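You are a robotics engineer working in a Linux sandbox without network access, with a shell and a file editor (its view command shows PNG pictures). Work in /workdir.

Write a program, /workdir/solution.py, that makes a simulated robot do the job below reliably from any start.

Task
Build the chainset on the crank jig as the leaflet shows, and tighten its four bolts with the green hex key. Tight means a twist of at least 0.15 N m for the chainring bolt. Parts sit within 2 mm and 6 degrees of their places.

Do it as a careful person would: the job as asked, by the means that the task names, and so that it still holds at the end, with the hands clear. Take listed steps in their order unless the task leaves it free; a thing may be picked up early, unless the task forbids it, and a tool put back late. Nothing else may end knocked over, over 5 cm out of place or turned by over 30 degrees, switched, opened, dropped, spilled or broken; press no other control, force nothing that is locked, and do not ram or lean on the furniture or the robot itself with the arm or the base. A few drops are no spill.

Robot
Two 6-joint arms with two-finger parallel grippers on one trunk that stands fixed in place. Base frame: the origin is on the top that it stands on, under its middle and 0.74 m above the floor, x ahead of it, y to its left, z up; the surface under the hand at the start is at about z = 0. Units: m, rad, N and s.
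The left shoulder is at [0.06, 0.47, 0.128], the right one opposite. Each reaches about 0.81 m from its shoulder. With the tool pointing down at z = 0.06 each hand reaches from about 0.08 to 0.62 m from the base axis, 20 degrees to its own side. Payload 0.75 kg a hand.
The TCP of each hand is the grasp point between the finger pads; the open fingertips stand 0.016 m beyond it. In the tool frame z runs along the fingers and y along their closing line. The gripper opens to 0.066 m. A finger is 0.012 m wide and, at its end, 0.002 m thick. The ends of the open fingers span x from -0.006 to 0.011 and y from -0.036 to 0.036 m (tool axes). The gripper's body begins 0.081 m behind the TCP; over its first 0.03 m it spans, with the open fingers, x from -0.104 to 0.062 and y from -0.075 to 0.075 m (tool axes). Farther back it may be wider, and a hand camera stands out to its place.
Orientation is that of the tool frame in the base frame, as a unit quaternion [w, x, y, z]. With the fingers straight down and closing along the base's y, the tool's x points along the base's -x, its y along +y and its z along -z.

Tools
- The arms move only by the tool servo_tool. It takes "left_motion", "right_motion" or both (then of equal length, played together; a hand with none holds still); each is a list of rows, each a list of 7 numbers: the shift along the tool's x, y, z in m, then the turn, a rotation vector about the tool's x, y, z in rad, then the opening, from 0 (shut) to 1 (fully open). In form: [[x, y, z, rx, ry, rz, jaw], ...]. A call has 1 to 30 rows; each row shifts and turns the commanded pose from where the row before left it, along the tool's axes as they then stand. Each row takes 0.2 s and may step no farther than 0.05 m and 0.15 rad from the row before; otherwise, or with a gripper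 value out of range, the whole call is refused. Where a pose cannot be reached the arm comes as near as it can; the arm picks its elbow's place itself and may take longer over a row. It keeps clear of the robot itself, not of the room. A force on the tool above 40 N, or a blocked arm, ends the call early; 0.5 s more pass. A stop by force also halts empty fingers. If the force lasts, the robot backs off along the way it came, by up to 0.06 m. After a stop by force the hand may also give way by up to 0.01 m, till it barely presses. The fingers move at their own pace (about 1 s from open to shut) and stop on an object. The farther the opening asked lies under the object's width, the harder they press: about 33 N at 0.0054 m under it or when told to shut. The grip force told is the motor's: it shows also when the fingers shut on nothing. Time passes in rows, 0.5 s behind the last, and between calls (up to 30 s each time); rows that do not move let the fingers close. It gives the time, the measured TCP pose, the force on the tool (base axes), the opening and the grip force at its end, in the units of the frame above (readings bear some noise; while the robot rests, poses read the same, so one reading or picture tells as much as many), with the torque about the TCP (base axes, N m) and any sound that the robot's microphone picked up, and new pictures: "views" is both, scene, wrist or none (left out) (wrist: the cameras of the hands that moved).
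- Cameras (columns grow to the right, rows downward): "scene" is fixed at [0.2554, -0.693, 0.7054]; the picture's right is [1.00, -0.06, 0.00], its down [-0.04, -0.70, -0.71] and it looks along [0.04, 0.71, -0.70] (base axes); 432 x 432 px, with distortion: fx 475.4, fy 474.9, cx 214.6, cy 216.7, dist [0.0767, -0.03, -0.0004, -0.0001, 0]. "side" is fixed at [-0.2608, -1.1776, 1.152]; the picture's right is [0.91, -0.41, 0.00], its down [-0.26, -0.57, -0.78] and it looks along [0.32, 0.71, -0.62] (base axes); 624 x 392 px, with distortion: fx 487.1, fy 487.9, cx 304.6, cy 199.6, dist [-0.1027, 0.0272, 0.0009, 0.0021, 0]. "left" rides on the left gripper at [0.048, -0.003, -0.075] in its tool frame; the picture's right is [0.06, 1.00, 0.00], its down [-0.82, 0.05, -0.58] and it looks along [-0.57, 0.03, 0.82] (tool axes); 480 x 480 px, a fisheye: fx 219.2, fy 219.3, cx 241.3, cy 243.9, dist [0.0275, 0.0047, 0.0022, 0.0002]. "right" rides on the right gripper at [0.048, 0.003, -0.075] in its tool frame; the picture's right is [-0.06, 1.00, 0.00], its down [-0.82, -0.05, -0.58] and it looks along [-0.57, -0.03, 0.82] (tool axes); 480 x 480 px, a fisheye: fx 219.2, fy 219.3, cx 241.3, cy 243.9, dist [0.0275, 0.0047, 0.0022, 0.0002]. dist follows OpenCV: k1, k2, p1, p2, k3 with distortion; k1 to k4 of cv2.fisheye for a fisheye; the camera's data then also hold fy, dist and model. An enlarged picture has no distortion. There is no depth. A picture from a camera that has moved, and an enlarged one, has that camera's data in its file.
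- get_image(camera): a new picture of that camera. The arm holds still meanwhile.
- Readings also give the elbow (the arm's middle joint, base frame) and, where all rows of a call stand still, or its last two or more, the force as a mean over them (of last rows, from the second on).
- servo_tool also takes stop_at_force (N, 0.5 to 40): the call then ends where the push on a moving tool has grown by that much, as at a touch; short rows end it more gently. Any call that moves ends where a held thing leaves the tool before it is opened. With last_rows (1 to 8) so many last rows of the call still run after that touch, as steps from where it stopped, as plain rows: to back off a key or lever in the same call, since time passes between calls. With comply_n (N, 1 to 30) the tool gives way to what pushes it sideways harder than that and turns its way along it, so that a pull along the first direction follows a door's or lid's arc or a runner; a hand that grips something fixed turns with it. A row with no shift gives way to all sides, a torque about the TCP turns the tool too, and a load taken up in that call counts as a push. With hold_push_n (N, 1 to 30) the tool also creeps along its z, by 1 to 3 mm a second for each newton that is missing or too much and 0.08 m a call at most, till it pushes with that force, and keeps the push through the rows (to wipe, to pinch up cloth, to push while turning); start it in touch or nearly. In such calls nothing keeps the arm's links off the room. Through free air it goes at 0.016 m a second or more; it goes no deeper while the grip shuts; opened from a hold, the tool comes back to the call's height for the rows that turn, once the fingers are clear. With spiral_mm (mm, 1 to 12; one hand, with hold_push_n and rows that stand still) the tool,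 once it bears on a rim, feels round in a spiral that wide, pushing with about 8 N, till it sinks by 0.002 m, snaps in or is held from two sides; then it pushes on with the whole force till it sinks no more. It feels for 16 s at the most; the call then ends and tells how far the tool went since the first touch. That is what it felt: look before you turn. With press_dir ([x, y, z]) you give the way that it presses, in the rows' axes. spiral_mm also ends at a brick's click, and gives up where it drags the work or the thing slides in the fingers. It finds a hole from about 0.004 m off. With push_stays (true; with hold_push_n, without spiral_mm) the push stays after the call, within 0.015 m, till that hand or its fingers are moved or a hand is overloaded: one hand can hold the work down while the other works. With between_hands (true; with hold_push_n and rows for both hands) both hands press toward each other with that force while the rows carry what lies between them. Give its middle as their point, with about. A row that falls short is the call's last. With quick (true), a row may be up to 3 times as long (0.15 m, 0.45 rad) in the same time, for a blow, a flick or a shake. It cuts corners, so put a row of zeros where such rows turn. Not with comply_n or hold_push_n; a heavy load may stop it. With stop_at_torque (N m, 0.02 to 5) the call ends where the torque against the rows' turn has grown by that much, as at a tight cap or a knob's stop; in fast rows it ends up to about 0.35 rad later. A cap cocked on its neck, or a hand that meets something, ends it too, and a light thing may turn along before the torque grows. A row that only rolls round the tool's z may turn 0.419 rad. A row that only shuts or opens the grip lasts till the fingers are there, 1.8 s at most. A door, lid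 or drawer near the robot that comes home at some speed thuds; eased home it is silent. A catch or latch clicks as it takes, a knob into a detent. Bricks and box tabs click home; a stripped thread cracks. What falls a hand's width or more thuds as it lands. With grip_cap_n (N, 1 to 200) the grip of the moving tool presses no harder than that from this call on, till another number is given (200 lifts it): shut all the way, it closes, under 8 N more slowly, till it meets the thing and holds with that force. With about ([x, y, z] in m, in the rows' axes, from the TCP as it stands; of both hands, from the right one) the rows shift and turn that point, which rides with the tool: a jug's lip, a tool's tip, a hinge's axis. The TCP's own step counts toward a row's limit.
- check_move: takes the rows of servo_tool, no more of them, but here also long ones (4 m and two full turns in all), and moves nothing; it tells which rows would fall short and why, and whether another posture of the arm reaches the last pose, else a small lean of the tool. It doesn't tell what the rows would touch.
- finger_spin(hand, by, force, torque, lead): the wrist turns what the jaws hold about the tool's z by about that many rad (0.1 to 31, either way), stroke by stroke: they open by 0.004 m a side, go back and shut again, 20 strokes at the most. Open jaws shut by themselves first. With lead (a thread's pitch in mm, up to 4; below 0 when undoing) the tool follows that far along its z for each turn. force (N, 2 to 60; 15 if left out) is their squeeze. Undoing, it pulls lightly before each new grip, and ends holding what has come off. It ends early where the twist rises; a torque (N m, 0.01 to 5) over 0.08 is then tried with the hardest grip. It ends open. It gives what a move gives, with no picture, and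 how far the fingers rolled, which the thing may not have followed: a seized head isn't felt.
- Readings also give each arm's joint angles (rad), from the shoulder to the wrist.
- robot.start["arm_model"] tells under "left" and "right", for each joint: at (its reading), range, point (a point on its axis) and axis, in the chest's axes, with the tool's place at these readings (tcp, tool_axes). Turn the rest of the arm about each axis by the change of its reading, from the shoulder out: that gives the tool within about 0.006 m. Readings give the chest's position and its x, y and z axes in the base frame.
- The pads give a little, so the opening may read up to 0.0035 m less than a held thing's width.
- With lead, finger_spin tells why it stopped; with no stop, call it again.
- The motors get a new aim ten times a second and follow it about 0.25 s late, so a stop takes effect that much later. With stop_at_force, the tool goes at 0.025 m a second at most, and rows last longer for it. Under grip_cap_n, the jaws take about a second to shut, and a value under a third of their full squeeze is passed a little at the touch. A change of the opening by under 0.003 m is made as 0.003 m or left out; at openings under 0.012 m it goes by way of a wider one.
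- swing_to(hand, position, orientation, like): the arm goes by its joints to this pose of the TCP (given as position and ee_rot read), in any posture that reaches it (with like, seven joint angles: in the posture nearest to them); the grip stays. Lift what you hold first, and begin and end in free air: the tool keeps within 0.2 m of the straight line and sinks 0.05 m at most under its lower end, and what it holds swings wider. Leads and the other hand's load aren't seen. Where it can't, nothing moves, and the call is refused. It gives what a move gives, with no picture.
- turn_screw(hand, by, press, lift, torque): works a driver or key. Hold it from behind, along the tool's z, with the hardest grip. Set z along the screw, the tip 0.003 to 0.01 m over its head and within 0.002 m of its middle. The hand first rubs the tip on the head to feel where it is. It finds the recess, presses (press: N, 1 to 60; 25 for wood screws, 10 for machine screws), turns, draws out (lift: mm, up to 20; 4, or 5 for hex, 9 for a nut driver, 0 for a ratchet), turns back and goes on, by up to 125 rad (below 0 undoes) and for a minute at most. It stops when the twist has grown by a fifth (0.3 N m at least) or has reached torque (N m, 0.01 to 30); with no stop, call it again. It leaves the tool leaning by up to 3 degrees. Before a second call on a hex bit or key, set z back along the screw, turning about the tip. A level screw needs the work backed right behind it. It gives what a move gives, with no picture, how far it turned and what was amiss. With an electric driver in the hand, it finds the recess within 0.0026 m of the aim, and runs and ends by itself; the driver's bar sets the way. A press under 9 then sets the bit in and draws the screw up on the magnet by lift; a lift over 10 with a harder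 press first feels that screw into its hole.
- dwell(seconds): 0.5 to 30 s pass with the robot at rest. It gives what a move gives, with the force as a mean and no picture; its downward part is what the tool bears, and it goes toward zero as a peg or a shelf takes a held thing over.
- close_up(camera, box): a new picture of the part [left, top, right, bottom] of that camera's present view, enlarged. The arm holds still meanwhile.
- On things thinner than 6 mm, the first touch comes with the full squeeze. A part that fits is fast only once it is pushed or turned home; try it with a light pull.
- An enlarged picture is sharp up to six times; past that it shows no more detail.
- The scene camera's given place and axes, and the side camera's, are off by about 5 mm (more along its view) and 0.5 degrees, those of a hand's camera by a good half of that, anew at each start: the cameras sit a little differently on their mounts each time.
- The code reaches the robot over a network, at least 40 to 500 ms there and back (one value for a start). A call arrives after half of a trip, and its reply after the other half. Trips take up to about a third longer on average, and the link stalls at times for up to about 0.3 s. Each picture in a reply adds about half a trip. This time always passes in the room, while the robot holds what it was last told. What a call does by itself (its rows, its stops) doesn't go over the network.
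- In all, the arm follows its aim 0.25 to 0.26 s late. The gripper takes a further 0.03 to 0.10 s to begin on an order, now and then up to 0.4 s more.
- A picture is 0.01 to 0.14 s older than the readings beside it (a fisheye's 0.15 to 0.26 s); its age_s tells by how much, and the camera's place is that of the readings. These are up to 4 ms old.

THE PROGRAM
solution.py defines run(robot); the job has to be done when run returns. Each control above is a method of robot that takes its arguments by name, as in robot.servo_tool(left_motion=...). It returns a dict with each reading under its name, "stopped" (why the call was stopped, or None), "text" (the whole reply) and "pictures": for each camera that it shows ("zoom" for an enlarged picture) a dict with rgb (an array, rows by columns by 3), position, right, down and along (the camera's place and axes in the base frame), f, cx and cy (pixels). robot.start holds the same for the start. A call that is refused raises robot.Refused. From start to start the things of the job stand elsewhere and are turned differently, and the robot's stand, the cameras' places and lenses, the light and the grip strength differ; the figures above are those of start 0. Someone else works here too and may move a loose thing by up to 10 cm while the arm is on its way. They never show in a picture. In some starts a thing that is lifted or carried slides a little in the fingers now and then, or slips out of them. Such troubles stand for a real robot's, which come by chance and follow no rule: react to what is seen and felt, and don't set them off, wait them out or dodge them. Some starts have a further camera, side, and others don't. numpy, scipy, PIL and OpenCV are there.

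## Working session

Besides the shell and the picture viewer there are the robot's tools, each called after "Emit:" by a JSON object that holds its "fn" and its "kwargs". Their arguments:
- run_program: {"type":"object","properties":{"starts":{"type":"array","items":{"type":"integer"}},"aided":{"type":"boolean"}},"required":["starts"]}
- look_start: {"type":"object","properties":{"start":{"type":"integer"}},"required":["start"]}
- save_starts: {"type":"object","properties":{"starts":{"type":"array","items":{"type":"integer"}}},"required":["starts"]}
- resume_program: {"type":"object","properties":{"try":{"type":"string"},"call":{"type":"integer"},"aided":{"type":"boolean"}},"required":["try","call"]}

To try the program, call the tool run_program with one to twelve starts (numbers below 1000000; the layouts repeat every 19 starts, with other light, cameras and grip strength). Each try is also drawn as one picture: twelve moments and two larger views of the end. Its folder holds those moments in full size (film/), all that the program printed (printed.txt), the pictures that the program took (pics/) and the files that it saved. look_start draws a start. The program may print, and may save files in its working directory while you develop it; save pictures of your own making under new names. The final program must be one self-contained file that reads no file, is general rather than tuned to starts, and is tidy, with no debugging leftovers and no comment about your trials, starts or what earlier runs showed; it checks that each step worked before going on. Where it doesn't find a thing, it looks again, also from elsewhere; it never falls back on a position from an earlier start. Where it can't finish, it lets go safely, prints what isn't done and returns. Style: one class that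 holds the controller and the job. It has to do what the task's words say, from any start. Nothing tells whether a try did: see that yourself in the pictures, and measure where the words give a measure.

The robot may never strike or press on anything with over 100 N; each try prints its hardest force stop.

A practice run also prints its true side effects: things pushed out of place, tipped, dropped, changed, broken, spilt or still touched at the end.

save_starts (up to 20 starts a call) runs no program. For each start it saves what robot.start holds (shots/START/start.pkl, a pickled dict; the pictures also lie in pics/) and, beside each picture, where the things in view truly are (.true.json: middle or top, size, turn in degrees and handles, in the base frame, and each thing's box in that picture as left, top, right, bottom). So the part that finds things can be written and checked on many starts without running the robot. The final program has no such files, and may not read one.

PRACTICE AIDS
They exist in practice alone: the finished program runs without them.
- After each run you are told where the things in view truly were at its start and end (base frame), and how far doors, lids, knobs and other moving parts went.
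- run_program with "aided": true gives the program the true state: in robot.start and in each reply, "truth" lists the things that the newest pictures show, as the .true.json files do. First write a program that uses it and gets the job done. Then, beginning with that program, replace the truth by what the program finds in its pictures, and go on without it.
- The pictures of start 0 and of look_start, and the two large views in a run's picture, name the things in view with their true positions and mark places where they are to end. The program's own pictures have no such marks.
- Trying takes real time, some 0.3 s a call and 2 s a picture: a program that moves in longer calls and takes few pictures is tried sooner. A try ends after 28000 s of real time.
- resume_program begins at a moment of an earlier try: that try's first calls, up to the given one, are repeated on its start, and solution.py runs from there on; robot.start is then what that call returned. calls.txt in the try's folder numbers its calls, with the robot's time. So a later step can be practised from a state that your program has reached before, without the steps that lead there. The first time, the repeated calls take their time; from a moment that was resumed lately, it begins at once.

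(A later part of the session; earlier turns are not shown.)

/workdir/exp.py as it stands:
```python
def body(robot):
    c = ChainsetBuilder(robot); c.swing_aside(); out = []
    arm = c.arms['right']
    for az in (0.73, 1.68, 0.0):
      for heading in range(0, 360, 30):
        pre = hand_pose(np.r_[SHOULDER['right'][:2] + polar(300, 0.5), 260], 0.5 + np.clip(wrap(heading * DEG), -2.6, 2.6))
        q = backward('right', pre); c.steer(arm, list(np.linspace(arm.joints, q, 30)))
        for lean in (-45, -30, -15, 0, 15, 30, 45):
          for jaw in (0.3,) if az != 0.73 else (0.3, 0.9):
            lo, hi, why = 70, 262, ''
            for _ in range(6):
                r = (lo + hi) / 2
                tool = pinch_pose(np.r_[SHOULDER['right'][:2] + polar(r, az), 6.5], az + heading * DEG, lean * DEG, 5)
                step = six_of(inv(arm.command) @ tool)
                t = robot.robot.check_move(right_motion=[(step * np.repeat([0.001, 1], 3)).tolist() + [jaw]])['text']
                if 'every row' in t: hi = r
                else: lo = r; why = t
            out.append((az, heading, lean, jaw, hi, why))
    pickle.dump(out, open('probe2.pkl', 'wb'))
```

```bash
cd /workdir && wc -l src/* && cat build.sh
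```

```text
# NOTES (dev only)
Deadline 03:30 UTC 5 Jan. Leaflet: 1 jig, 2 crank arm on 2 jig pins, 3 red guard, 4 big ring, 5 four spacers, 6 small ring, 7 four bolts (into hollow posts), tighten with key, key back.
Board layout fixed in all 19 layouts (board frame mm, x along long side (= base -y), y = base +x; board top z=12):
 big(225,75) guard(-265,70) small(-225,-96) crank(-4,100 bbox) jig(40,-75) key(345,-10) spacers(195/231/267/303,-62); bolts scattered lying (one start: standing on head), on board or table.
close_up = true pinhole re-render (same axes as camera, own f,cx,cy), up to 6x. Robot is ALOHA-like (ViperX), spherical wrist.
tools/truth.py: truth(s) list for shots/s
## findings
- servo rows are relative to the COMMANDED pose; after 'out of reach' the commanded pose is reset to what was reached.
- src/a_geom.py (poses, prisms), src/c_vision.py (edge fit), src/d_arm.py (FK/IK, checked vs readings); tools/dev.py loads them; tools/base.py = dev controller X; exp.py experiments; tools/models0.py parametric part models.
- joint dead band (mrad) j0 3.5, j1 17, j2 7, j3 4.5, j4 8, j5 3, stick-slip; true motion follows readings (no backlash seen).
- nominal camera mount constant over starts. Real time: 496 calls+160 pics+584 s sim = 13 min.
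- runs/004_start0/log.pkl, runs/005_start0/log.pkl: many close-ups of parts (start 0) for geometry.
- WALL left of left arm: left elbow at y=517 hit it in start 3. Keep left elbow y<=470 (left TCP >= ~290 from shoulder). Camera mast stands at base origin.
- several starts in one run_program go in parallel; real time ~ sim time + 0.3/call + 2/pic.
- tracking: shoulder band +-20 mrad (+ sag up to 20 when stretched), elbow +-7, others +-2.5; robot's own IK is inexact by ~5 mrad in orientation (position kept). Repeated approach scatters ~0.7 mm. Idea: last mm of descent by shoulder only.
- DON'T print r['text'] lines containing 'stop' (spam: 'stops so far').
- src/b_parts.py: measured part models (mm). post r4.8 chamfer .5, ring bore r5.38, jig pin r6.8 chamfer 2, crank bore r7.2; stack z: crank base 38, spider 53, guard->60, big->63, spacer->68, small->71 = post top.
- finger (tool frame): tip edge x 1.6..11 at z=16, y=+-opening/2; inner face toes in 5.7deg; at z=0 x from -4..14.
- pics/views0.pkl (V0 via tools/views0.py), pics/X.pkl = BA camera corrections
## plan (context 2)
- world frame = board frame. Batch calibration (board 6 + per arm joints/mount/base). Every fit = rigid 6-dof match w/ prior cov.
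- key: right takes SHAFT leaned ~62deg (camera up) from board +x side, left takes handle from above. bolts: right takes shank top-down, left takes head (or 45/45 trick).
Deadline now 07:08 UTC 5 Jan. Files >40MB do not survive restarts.
   210 src/a_geom.py
   160 src/b_parts.py
   272 src/c_vision.py
   234 src/d_arm.py
   123 src/e_core.py
   248 src/f_look.py
   183 src/g_move.py
   248 src/h_handle.py
   156 src/i_bolts.py
    81 src/j_job.py
     2 src/z_run.py
  1917 total
#!/bin/sh
# usage: build.sh exp.py  (dev build) | build.sh (final build)
cd /workdir
if [ -n "$1" ]; then cat src/[a-y]_*.py tools/log.py "$1" > solution.py; else cat src/*.py > solution.py; fi
python3 -c "import ast;ast.parse(open('/workdir/solution.py').read())"
```

```bash
cd /workdir && cat src/d_arm* src/g_move*
```

```text
# ---------------------------------------------------------------- arms

SHOULDER = {'left': np.array([60.0, 470.0, 128.0]), 'right': np.array([60.0, -470.0, 128.0])}
MIRROR = {'left': np.array([-1, 1, 1, -1, 1, -1]), 'right': np.ones(6)}
FULL_OPENING, ELBOW_LEFTMOST = 66.0, 490.0
UPPER_ARM, FOREARM, HAND = (59.55, 300.0), 300.0, 199.7
JOINT_LOW = np.array([-3.054, -1.815, 0.20, -3.054, -1.832, -3.054])
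JOINT_HIGH = np.array([3.054, 1.221, 3.106, 3.054, 2.199, 3.054])
JOINT_AXES = np.array([EZ, EY, EY, EX, EY, EX])
LINKS = [np.eye(4), frame((UPPER_ARM[0], 0, UPPER_ARM[1]), (0, -np.pi / 2, 0)), at(FOREARM), np.eye(4), np.eye(4),
         frame((HAND, 0, 0), (0, np.pi / 2, 0))]


def chain(side, joints):
    """The frames that the six joints turn, and the tool's."""
    pose, frames = frame(SHOULDER[side]), []
    for axis, angle, link in zip(JOINT_AXES, joints, LINKS):
        frames.append(pose @ frame(turn=axis * angle))
        pose = frames[-1] @ link
    return frames + [pose]


def forward(side, joints):
    return chain(side, joints)[-1]


def jacobian(side, joints):
    """Shift of the TCP and turn of the tool (base axes) for each joint."""
    *frames, tool = chain(side, joints)
    axes = np.array([f[:3, :3] @ axis for f, axis in zip(frames, JOINT_AXES)])
    return np.c_[np.cross(axes, tool[:3, 3] - np.array(frames)[:, :3, 3]), axes].T


def backward(side, tool):
    """Joint angles (elbow up, wrist bent down) for a tool pose, or None where it is too far."""
    wrist = tool[:3, 3] - HAND * tool[:3, 2] - SHOULDER[side]
    upper, span = np.hypot(*UPPER_ARM), norm(wrist)
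    if not 120 < span < upper + FOREARM:
        return None
    slant = np.arctan2(*UPPER_ARM)
    lift = np.arccos((upper ** 2 + span ** 2 - FOREARM ** 2) / (2 * upper * span))
    bend = np.pi - np.arccos((upper ** 2 + FOREARM ** 2 - span ** 2) / (2 * upper * FOREARM))
    joints = [np.arctan2(wrist[1], wrist[0]), np.arccos(wrist[2] / span) - lift - slant, bend + slant]
    forearm = frame(turn=EZ * joints[0]) @ frame(turn=EY * (joints[1] + joints[2] - np.pi / 2))
    m = forearm[:3, :3].T @ tool[:3, :3] @ LINKS[-1][:3, :3].T
    return np.array(joints + [np.arctan2(m[1, 0], -m[2, 0]), np.arccos(np.clip(m[0, 0], -1, 1)),
                              np.arctan2(m[0, 1], m[0, 2])])


def elbow_reach(joints):
    return UPPER_ARM[0] * np.cos(joints[1]) + UPPER_ARM[1] * np.sin(joints[1])


def leeway(side, joints):
    """How far the joints stay from their ends and from a stretched elbow or wrist (negative: out of reach)."""
    if joints is None:
        return -1.0
    elbow = SHOULDER[side][1] + np.sin(joints[0]) * elbow_reach(joints)
    return min((joints - JOINT_LOW).min(), (JOINT_HIGH - joints).min(), joints[2] - 0.4, joints[4] - 0.2,
               (ELBOW_LEFTMOST - elbow) / 100)


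def passable(path):
    return all(joints is not None for joints in path)


def lead(joints, way):
    """How far the motors' aims lie from joints that are moving each way: by their friction, and by their sag."""
    lever = elbow_reach(joints) + 0.5 * FOREARM * np.sin(joints[1] + joints[2])
    return 1e-3 * (np.array([2.4, 8.2 + 0.0385 * lever, 7.3, 3.4, 3.8, 3.5]) * way - [0, 6.2 + 0.0535 * lever, 6, 0, 0, 0])


def hand_pose(point, heading, lean=0.0):
    """Tool pose at a point: its camera faces along `heading`, and its wrist leans that way by `lean`."""
    return at(*point, heading) @ frame(turn=(0, np.pi + lean, 0))


def adjoint(pose):
    """Carries a small shift and turn out of a frame that has this pose."""
    turn = pose[:3, :3]
    return np.block([[turn, np.cross(pose[:3, 3], turn.T).T], [np.zeros((3, 3)), turn]])


def read_pose(reply, side):
    w, *vector = reply[side + '_ee_rot']
    return frame(np.array(reply[side + '_position']) * 1000, Rotation.from_quat([*vector, w]).as_rotvec())


def read_joints(reply, side):
    """The joint readings, sharpened by the finer reading of the tool's place."""
    joints = np.delete(reply[side + '_joint angles'], 2) * MIRROR[side]
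    read, reckoned = read_pose(reply, side), forward(side, joints)
    miss = np.r_[read[:3, 3] - reckoned[:3, 3], six_of(read @ inv(reckoned))[3:]]
    trust = np.repeat([1 / 0.1, 1 / 0.001], 3)
    rows = np.vstack([jacobian(side, joints) * trust[:, None], np.eye(6) / 0.0006])
    return joints + np.linalg.lstsq(rows, np.r_[miss * trust, np.zeros(6)], rcond=None)[0]


# ---------------------------------------------------------------- hands (in the tool's frame)

TIP_Z, TIP_MIDDLE, TIP_HALF = 15.55, 3.2, 4.96
PADS = at(TIP_MIDDLE, 0, TIP_Z - 3)
HAND_BOXES = [((-22, 24), (-76, 76), (-105, -79)), ((-110, -30), (-24, 24), (-140, -88)),
              ((-32, 32), (-35, 35), (-225, -105)), ((24, 63), (-12, 12), (-88, -63))]
HAND_POINTS = np.vstack([list(itertools.product(*(np.linspace(*span, int(np.ptp(span) / 18) + 2) for span in box)))
                         for box in HAND_BOXES])
# The leans (in degrees) at which a part may be pinched, each with a cost.
LEANS = {**dict.fromkeys(LARGE, {0: 0, 15: 0.4, -15: 0.4, 25: 0.6, 35: 0.9, -30: 0.9}),
         'spacer': {30: 0, 35: 0.1, 38: 0.2, 20: 0.25, 10: 0.5, 0: 0.75, -45: 1, -55: 1, 50: 1.2},
         'bolt': {0: 0, 15: 0.1, -15: 0.1, 30: 0.2, -45: 0.2, -38: 0.3, -30: 0.5, 45: 1, 54: 1}}


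def finger_section(back):
    """The spans in x and y of a finger, so far behind its tip; y counts from the half opening."""
    return ((TIP_MIDDLE - TIP_HALF - 0.345 * back, TIP_MIDDLE + TIP_HALF + 0.189 * back),
            (0.096 * back - 0.09, 1.5 + 0.465 * back))


def both_fingers(points, opening):
    return [(np.array(points) + EY * opening / 2) * (1, side, 1) for side in (1, -1)]


@functools.lru_cache(64)
def finger_points(opening):
    points = [(x, y, TIP_Z - back) for back in (0, 2, 5, 9, 14, 20, 27, 35, 44, 54, 65, 78)
              for x, y in itertools.product(*(np.linspace(*span, n) for span, n in zip(finger_section(back), (5, 3))))]
    return np.vstack(both_fingers(points + list(itertools.product([31], (5, 17, 29), (-44, -60))), opening))


def finger_outline(opening):
    """The fingers' edges that their own camera sees against the bench."""
    ((far, near), (inner, outer)), ((far_up, near_up), (inner_up, outer_up)) = finger_section(0), finger_section(34)
    edges = [((far + 0.5, inner, TIP_Z), (near - 0.5, inner, TIP_Z)), ((far, inner, TIP_Z), (far_up, inner_up, TIP_Z - 34)),
             ((near, outer, TIP_Z), (near_up, outer_up, TIP_Z - 34))]
    return Record(name='fingers', shape=wires(np.vstack(both_fingers(edges, opening)), 0.7), pose=np.eye(4))


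def finger_shade(opening, pad=0.8):
    """What the hand hides from a camera."""
    wedge = [(x, y, TIP_Z - back) for back in (-pad, 72)
             for x, y in itertools.product(*(np.add(span, (-pad, pad)) for span in finger_section(back)))]
    wedge += list(itertools.product((-27, 22), (7, 34), [-80]))
    knuckle = [(x, y, z) for x, z in ((19, -36), (30, -45), (32, -54), (29, -62), (19, -64)) for y in (4, 30)]
    hulls = both_fingers(wedge, opening) + both_fingers(knuckle, opening)
    hulls += [list(itertools.product(*box)) for box in HAND_BOXES[:3]]
    return Record(name='hand', shape=shape([], hulls), pose=np.eye(4))


def pinch_pose(point, heading, lean, depth):
    """The tool's pose with the middle of its pads at a point and the lowest corner of its tips `depth` below."""
    back = max(0.3, (depth - TIP_HALF * abs(np.sin(lean))) / np.cos(lean))
    aside = np.sign(lean) * max(0.0, TIP_HALF - (depth - back * np.cos(lean)) / max(abs(np.sin(lean)), 1e-6))
    return hand_pose(point, heading, lean) @ at(aside - TIP_MIDDLE, 0, back - TIP_Z)


def way_out(tool):
    """The way that open fingers leave what lies between them."""
    return EZ if abs(tool[2, 1]) < 0.7 else -tool[:3, 2]


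def hands_apart(tool, other):
    points = np.vstack([HAND_POINTS, finger_points(30)[::3]])
    return cdist(apply(tool, points), apply(other, points)).min()


def pinches(kind, pose, from_top=False):
    """The ways to take a part at this pose: the tool's pose, the width between the fingers, and a cost.

    The key is taken by an end of its handle or, `from_top`, in line with its shaft.
    """
    if kind == 'key' and from_top:
        return [(pose @ at(z=KEY_LENGTH - 3, yaw=yaw * DEG) @ frame(turn=EX * np.pi), 16, 0) for yaw in (90, -90)]
    if kind == 'key':
        return [(pose @ at(yaw=end) @ at(0, 26, KEY_LENGTH - KEY_HANDLE / 2, slant * DEG) @ frame(turn=EX * np.pi / 2)
                 @ at(yaw=np.pi * (slant > 0)) @ at(-TIP_MIDDLE, 0, 4.5 - TIP_Z), KEY_HANDLE, abs(slant) / 100)
                for end, slant in itertools.product((0, np.pi), range(-90, 91, 10)) if abs(slant) >= 20]
    found = []
    for point, closing, width, depths, extra in holds(kind, pose):
        for flip, (lean, cost), depth in itertools.product((1, -1), LEANS[kind].items(), depths):
            tool = pinch_pose(point, bearing(closing) + flip * np.pi / 2, lean * DEG, depth)
            unseen = kind in LARGE and (inv(tool) @ pose)[0, 3] < -15
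            found.append((tool, width, extra + cost + 0.4 * (depths[0] - depth) + 2 * unseen))
    return found


# ---------------------------------------------------------------- room on the bench

MAP_CORNER, MAP_SIZE = np.array([-700, -600]), np.array([1400, 1100])
LEAFLET_FOOT, LEAFLET_HALF = 172, 330


def terrain(pieces):
    """Heights of all that stands on the bench, a cell to the millimetre, widened by each of several margins."""
    x, y = (np.arange(size) + corner for size, corner in zip(MAP_SIZE, MAP_CORNER))
    heights = np.outer(np.clip(2.2 * (y - LEAFLET_FOOT), 0, 280), np.abs(x) < LEAFLET_HALF).astype(np.float32)
    patches = []
    for p in pieces:
        for solid in p.shape.solids:
            rings = [[apply(p.pose, np.c_[o, np.full(len(o), z)]) for o in solid.outlines]
                     for z in (solid.low[2], solid.high[2])]
            corners = np.vstack(rings[0] + rings[1])
            flat = abs(p.pose[2, 2]) > 0.9
            outlines = rings[1] if flat else [cv2.convexHull(corners[:, :2].astype(np.float32))[:, 0]]
            patches.append((corners[:, 2].max(), [o[:, :2] for o in outlines]))
    drawn = np.zeros_like(heights)
    for top, outlines in sorted(patches, key=lambda patch: patch[0]):
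        cv2.fillPoly(drawn, [np.rint((o - MAP_CORNER) * 16).astype(np.int32) for o in outlines], float(top), shift=4)
    heights = np.maximum(heights, drawn)
    return {margin: (cv2.erode if margin < 0 else cv2.dilate)(
        heights, cv2.getStructuringElement(cv2.MORPH_ELLIPSE, (2 * abs(margin) + 1,) * 2)) for margin in (-3, 0, 2, 4, 10)}


def height_at(heights, points):
    cells = np.clip(np.rint(np.asarray(points)[..., :2] - MAP_CORNER).astype(int), 0, MAP_SIZE - 1)
    return heights[cells[..., 1], cells[..., 0]]


def draped(heights, grid):
    return np.dstack([grid[..., :2], height_at(heights, grid)])


def headroom(heights, points):
    return (points[:, 2] - height_at(heights, points)).min()


def crowding(ground, tool, fingers):
    """A cost for how near the hand comes to other things; infinite where it would do more than brush them."""
    body, points = headroom(ground[10], apply(tool, HAND_POINTS)), apply(tool, fingers)
    if body < 5 or min(headroom(ground[-3], points), headroom(ground[0], points[fingers[:, 2] == TIP_Z])) < -0.5:
        return np.inf
    return max(0, 15 - body) / 10 + sum(cost for margin, cost in ((0, 6), (2, 1.5), (4, 0.5))
                                        if headroom(ground[margin], points) < -0.5)


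    # ------------------------------------------------------------ moving

    def ground(self, without=()):
        return terrain(self.bench(without) + self.fixtures())

    def ease(self, arm, tool):
        return leeway(arm.side, self.joints_for(arm, tool))

    def play(self, arm, aims, rest=1):
        """Sends the motors a run of aims (joint angles), a row each."""
        rows, jaw, arm.watching = [], float(arm.jaw / FULL_OPENING), False
        for aim in aims:
            step = six_of(inv(arm.command) @ forward(arm.side, np.clip(aim, JOINT_LOW + 0.02, JOINT_HIGH - 0.02)))
            parts = int(max(norm(step[:3]) / 48, norm(step[3:]) / (0.145 if norm(step[:5]) > 1e-8 else 0.4))) + 1
            for way in [arm.command @ nudge(step * (k + 1) / parts) for k in range(parts)]:
                rows.append((six_of(inv(arm.command) @ way) * np.repeat([0.001, 1], 3)).round(8).tolist() + [jaw])
                arm.command = way
        rows += [[0.0] * 6 + [jaw]] * rest
        for first in range(0, len(rows), 30):
            reply = self.note(self.robot.servo_tool(**{arm.side + '_motion': rows[first:first + 30]}))
            if reply['stopped'] or 'out of reach' in reply['text']:
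                arm.command = read_pose(reply, arm.side)
                raise RuntimeError(f'the {arm.side} arm did not finish a move')

    def steer(self, arm, path, rest=1, free=True):
        """Takes the joints through these readings, with their aims leading by their play and droop."""
        if not passable(path):
            raise RuntimeError(f'the {arm.side} arm cannot reach a pose on its way')
        aims, turned_at, way = [], arm.joints, np.zeros(6)
        for joints in path:
            going = (np.abs(joints - turned_at) > 0.4 * SCATTER) | ((joints - turned_at) * way > 0)
            way, turned_at = np.where(going, np.sign(joints - turned_at), way), np.where(going, joints, turned_at)
            aims.append(joints + lead(joints, way) + arm.droop + arm.lag * way)
        self.play(arm, aims, rest)
        if free:
            short = np.clip(path[-1] - arm.joints, -0.02, 0.02)
            arm.droop = np.clip(arm.droop + 0.35 * np.abs(way) * short, -0.04, 0.04)
            arm.lag = np.clip(arm.lag + 0.1 * way * short, -2 * SCATTER, 2 * SCATTER)

    def set_jaw(self, arm, opening):
        rest = 2 + int(abs(opening - arm.opening) / 12)
        arm.jaw = min(opening, FULL_OPENING)
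        self.play(arm, [], rest)

    def within_reach(self, arm, tool):
        """Joint readings for a pose on the way, drawn toward the shoulder if it lies too far; or None."""
        inward = unit((self.foot(arm) - tool)[:3, 3] * (1, 1, 0))
        for shift in range(0, 150, 3):
            joints = self.joints_for(arm, frame(inward * shift) @ tool)
            if joints is not None and joints[2] > 0.4 and joints[4] < JOINT_HIGH[4] - 0.03:
                return joints
        return None

    def line(self, arm, start, goal, pace):
        step = six_of(inv(start) @ goal)
        count = int(max(norm(step[:3]), 250 * norm(step[3:])) / pace) + 1
        return [self.within_reach(arm, start @ nudge(step * (k + 1) / count)) for k in range(count)]

    def slide(self, arm, goal, pace=10.0, free=True):
        """Moves the tool in a straight line, by `pace` millimetres a row."""
        self.steer(arm, self.line(arm, self.tool(arm), goal, pace), free=free)

    def sink(self, arm, goal, within, tries, free=False):
        """Takes the tool to a goal's height by the shoulder alone."""
        for _ in range(tries):
            short = (self.tool(arm) - goal)[2, 3]
            if abs(short) > within and arm.push < 20:
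                rate = (self.tool(arm, arm.joints + 1e-3 * SHOULDER_ONLY) - self.tool(arm))[2, 3] / 1e-3
                turns = np.linspace(0, short / rate, int(abs(short) / 3) + 3)[1:]
                self.steer(arm, [arm.joints - SHOULDER_ONLY * turn for turn in turns], free=free)

    def twist(self, arm, by, point=(0, 0, 0)):
        """Turns the motors' aim about the tool's z through a point of the tool."""
        turns = np.linspace(0, by, int(abs(by) / 0.39) + 3)[1:]
        self.play(arm, [backward(arm.side, arm.command @ about(point, turn)) for turn in turns])

    def route(self, arm, goal):
        """A path for the tool and its load to a pose in free air, over all that stands between and round the mast."""
        start, end = self.tool(arm), self.within_reach(arm, goal)
        if end is None:
            return [None]
        step = six_of(inv(start) @ goal)
        count = int(max(norm(step[:3]) / 24, norm(step[3:]) / 0.09, np.abs(end - arm.joints).max() / 0.09)) + 1
        shares = np.linspace(0, 1, 3 * count + 1)
        shares = 0.5 * shares + 0.5 * np.sin(shares * np.pi / 2) ** 2
        direct = [self.tool(arm, arm.joints + (end - arm.joints) * share) for share in shares]
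        points = np.vstack([HAND_POINTS, finger_points(max(arm.opening, arm.jaw)),
                            outline(arm.held, arm.grip) if arm.held else np.zeros((0, 3))])
        heights, routes = self.ground()[10], []
        for bulge in (0, 50, 110, 180):
            poses = [at(y=bulge * np.sin(np.pi * share) ** 0.7) @ pose for share, pose in zip(shares.clip(0, 0.999999), direct)]
            cruise = max(pose[2, 3] + 16 - headroom(heights, apply(pose, points)) for pose in poses)
            routes.append((cruise + 0.3 * bulge, [at(z=max(0, cruise - pose[2, 3])) @ pose for pose in poses[::3]]))
        for _, poses in sorted(routes, key=lambda route: route[0]):
            path = self.line(arm, start, poses[0], 15) + [self.within_reach(arm, pose) for pose in poses[1:]]
            path += self.line(arm, poses[-1], self.tool(arm, end), 15)
            if passable(path):
                break
        return path

    def travel(self, arm, goal):
        self.steer(arm, self.route(arm, goal))

    def upright(self, arm, point, roll, lean=0.0, carried=(0, 0, 0)):
        """The tool pointing down, rolled against the arm's plane, with one of its points at a place."""
        pose = hand_pose((0, 0, 0), bearing(point - self.foot(arm)[:3, 3]) - roll, lean)
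        return frame(point - apply(pose, carried)) @ pose

    def hover(self, point, height, roll=0.0):
        """Brings a free hand's camera to a height, as nearly over a point as it can; gives that arm."""
        heights, options = self.ground()[10], []
        points = np.vstack([HAND_POINTS, finger_points(FULL_OPENING)])
        for arm, back, forth, swing in itertools.product(self.arms.values(), range(-120, 400, 30), (0, 60, -60, 140, -140),
                                                         (0, 0.7, -0.7, 1.6, -1.6)):
            outward = (point - self.foot(arm)[:3, 3]) * (1, 1, 0)
            place = np.r_[point[:2], height] - back * unit(outward) + forth * EY
            cost = np.hypot(back, forth) + 30 * abs(swing) + 0.1 * norm(self.tool(arm)[:3, 3] - place)
            options += [] if arm.held else [(cost, arm, place, swing)]
        for _, arm, place, swing in sorted(options, key=lambda option: option[0]):
            pose = self.upright(arm, place, roll + swing, 0.1, arm.mount[:3, 3])
            if (self.strain(arm, pose, 0) < np.inf and headroom(heights, apply(pose, points)) > 18
                    and headroom(heights, apply(at(y=-25) @ pose, points)) > 18 and passable(self.route(arm, pose))):
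                self.park(self.other(arm))
                arm.jaw = FULL_OPENING
                self.travel(arm, pose)
                return arm
        raise RuntimeError('no hand finds a place to look from')

    def stand_by(self, arm, point):
        """Brings the hand's camera to where it sees a point from the side, clear of the hand that works there."""
        ground, worker, options = self.ground(), self.other(arm), []
        home, hand = bearing(self.foot(arm)[:3, 3] - point), shifted([finger_shade(worker.opening, 3)], self.tool(worker))
        for side, swing, lean, (out, up) in itertools.product(np.arange(-1.2, 1.3, 0.3), (0.3, -0.3, 0.7, -0.7),
                                                              (0.65, 0.9, 1.05), ((165, 125), (140, 135))):
            place = point + np.r_[polar(out, home + side), up]
            pose = hand_pose((0, 0, 0), home + side + swing, lean)
            pose = frame(place - (pose @ arm.mount)[:3, 3]) @ pose
            cost = self.strain(arm, pose, 0) + 0.3 * abs(side) + up / 30
            if cost < np.inf and self.sees(arm, pose, [point], 50).all():
                across = abs(unit(place - point) @ self.tool(worker)[:3, 1]) * (worker.held != 'key')
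                hidden = hidden_by(shifted(hand, frame(-place)), point - place + np.outer((0, 6, 12), EZ)).sum()
                options.append((cost + 2 * across + hidden + crowding(ground, pose, finger_points(FULL_OPENING)), pose))
        for cost, pose in sorted(options, key=lambda option: option[0]):
            if cost < np.inf and hands_apart(pose, self.tool(worker)) > 50:
                arm.jaw = 30
                if apart(pose, self.tool(arm), 150) > 12:
                    self.travel(arm, pose)
                arm.watching = True
                return

    def park(self, arm):
        goal = nudge(self.errors[:6]) @ self.base @ PARKED[arm.side]
        if apart(self.tool(arm), goal, 150) > 40:
            self.travel(arm, goal)

    def settle(self, arm, goal, point, limits, above=0.0, tries=8):
        """Trims the joints till a point of the tool is within `limits` (level, height, tilt, yaw) of its goal.

        The joints stick and slip, so as few as possible are moved. With `above` the tool stays so much short
        of the goal along the way that the shoulder alone would take it.
        """
        weights = 1 / np.array(limits)[[0, 0, 1, 2, 2, 3]]
        for tries_left in range(tries, -1, -1):
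            tool = self.tool(arm)
            axes = np.array([link[:3, :3] @ axis for link, axis in zip(self.links(arm, arm.joints), JOINT_AXES)])
            levers = apply(tool, point) - np.array(self.links(arm, arm.joints))[:6, :3, 3]
            slopes = np.c_[np.cross(axes, levers), axes].T
            sinking = slopes[:, 1] / slopes[2, 1]
            miss = np.r_[apply(goal, point) - apply(tool, point), six_of(goal @ inv(tool))[3:]] + above * sinking
            scale = np.diag(weights)
            if above:
                scale[:2, 2] = -weights[:2] * sinking[:2]
            miss, slopes = scale @ miss, scale @ slopes
            if max(norm(miss[:2]), abs(miss[2]), norm(miss[3:5]), abs(miss[5])) < 1 or not tries_left:
                return bool(tries_left)
            options = []
            for used in list(itertools.product((0, 1), repeat=6))[1:]:
                turns = np.linalg.lstsq(slopes * used, miss, rcond=None)[0]
                options.append((np.sum((miss - slopes @ turns) ** 2) + 0.15 * np.sum((slopes * used * SCATTER) ** 2), turns))
            turns = min(options, key=lambda option: option[0])[1]
            self.steer(arm, [arm.joints + turns])
```

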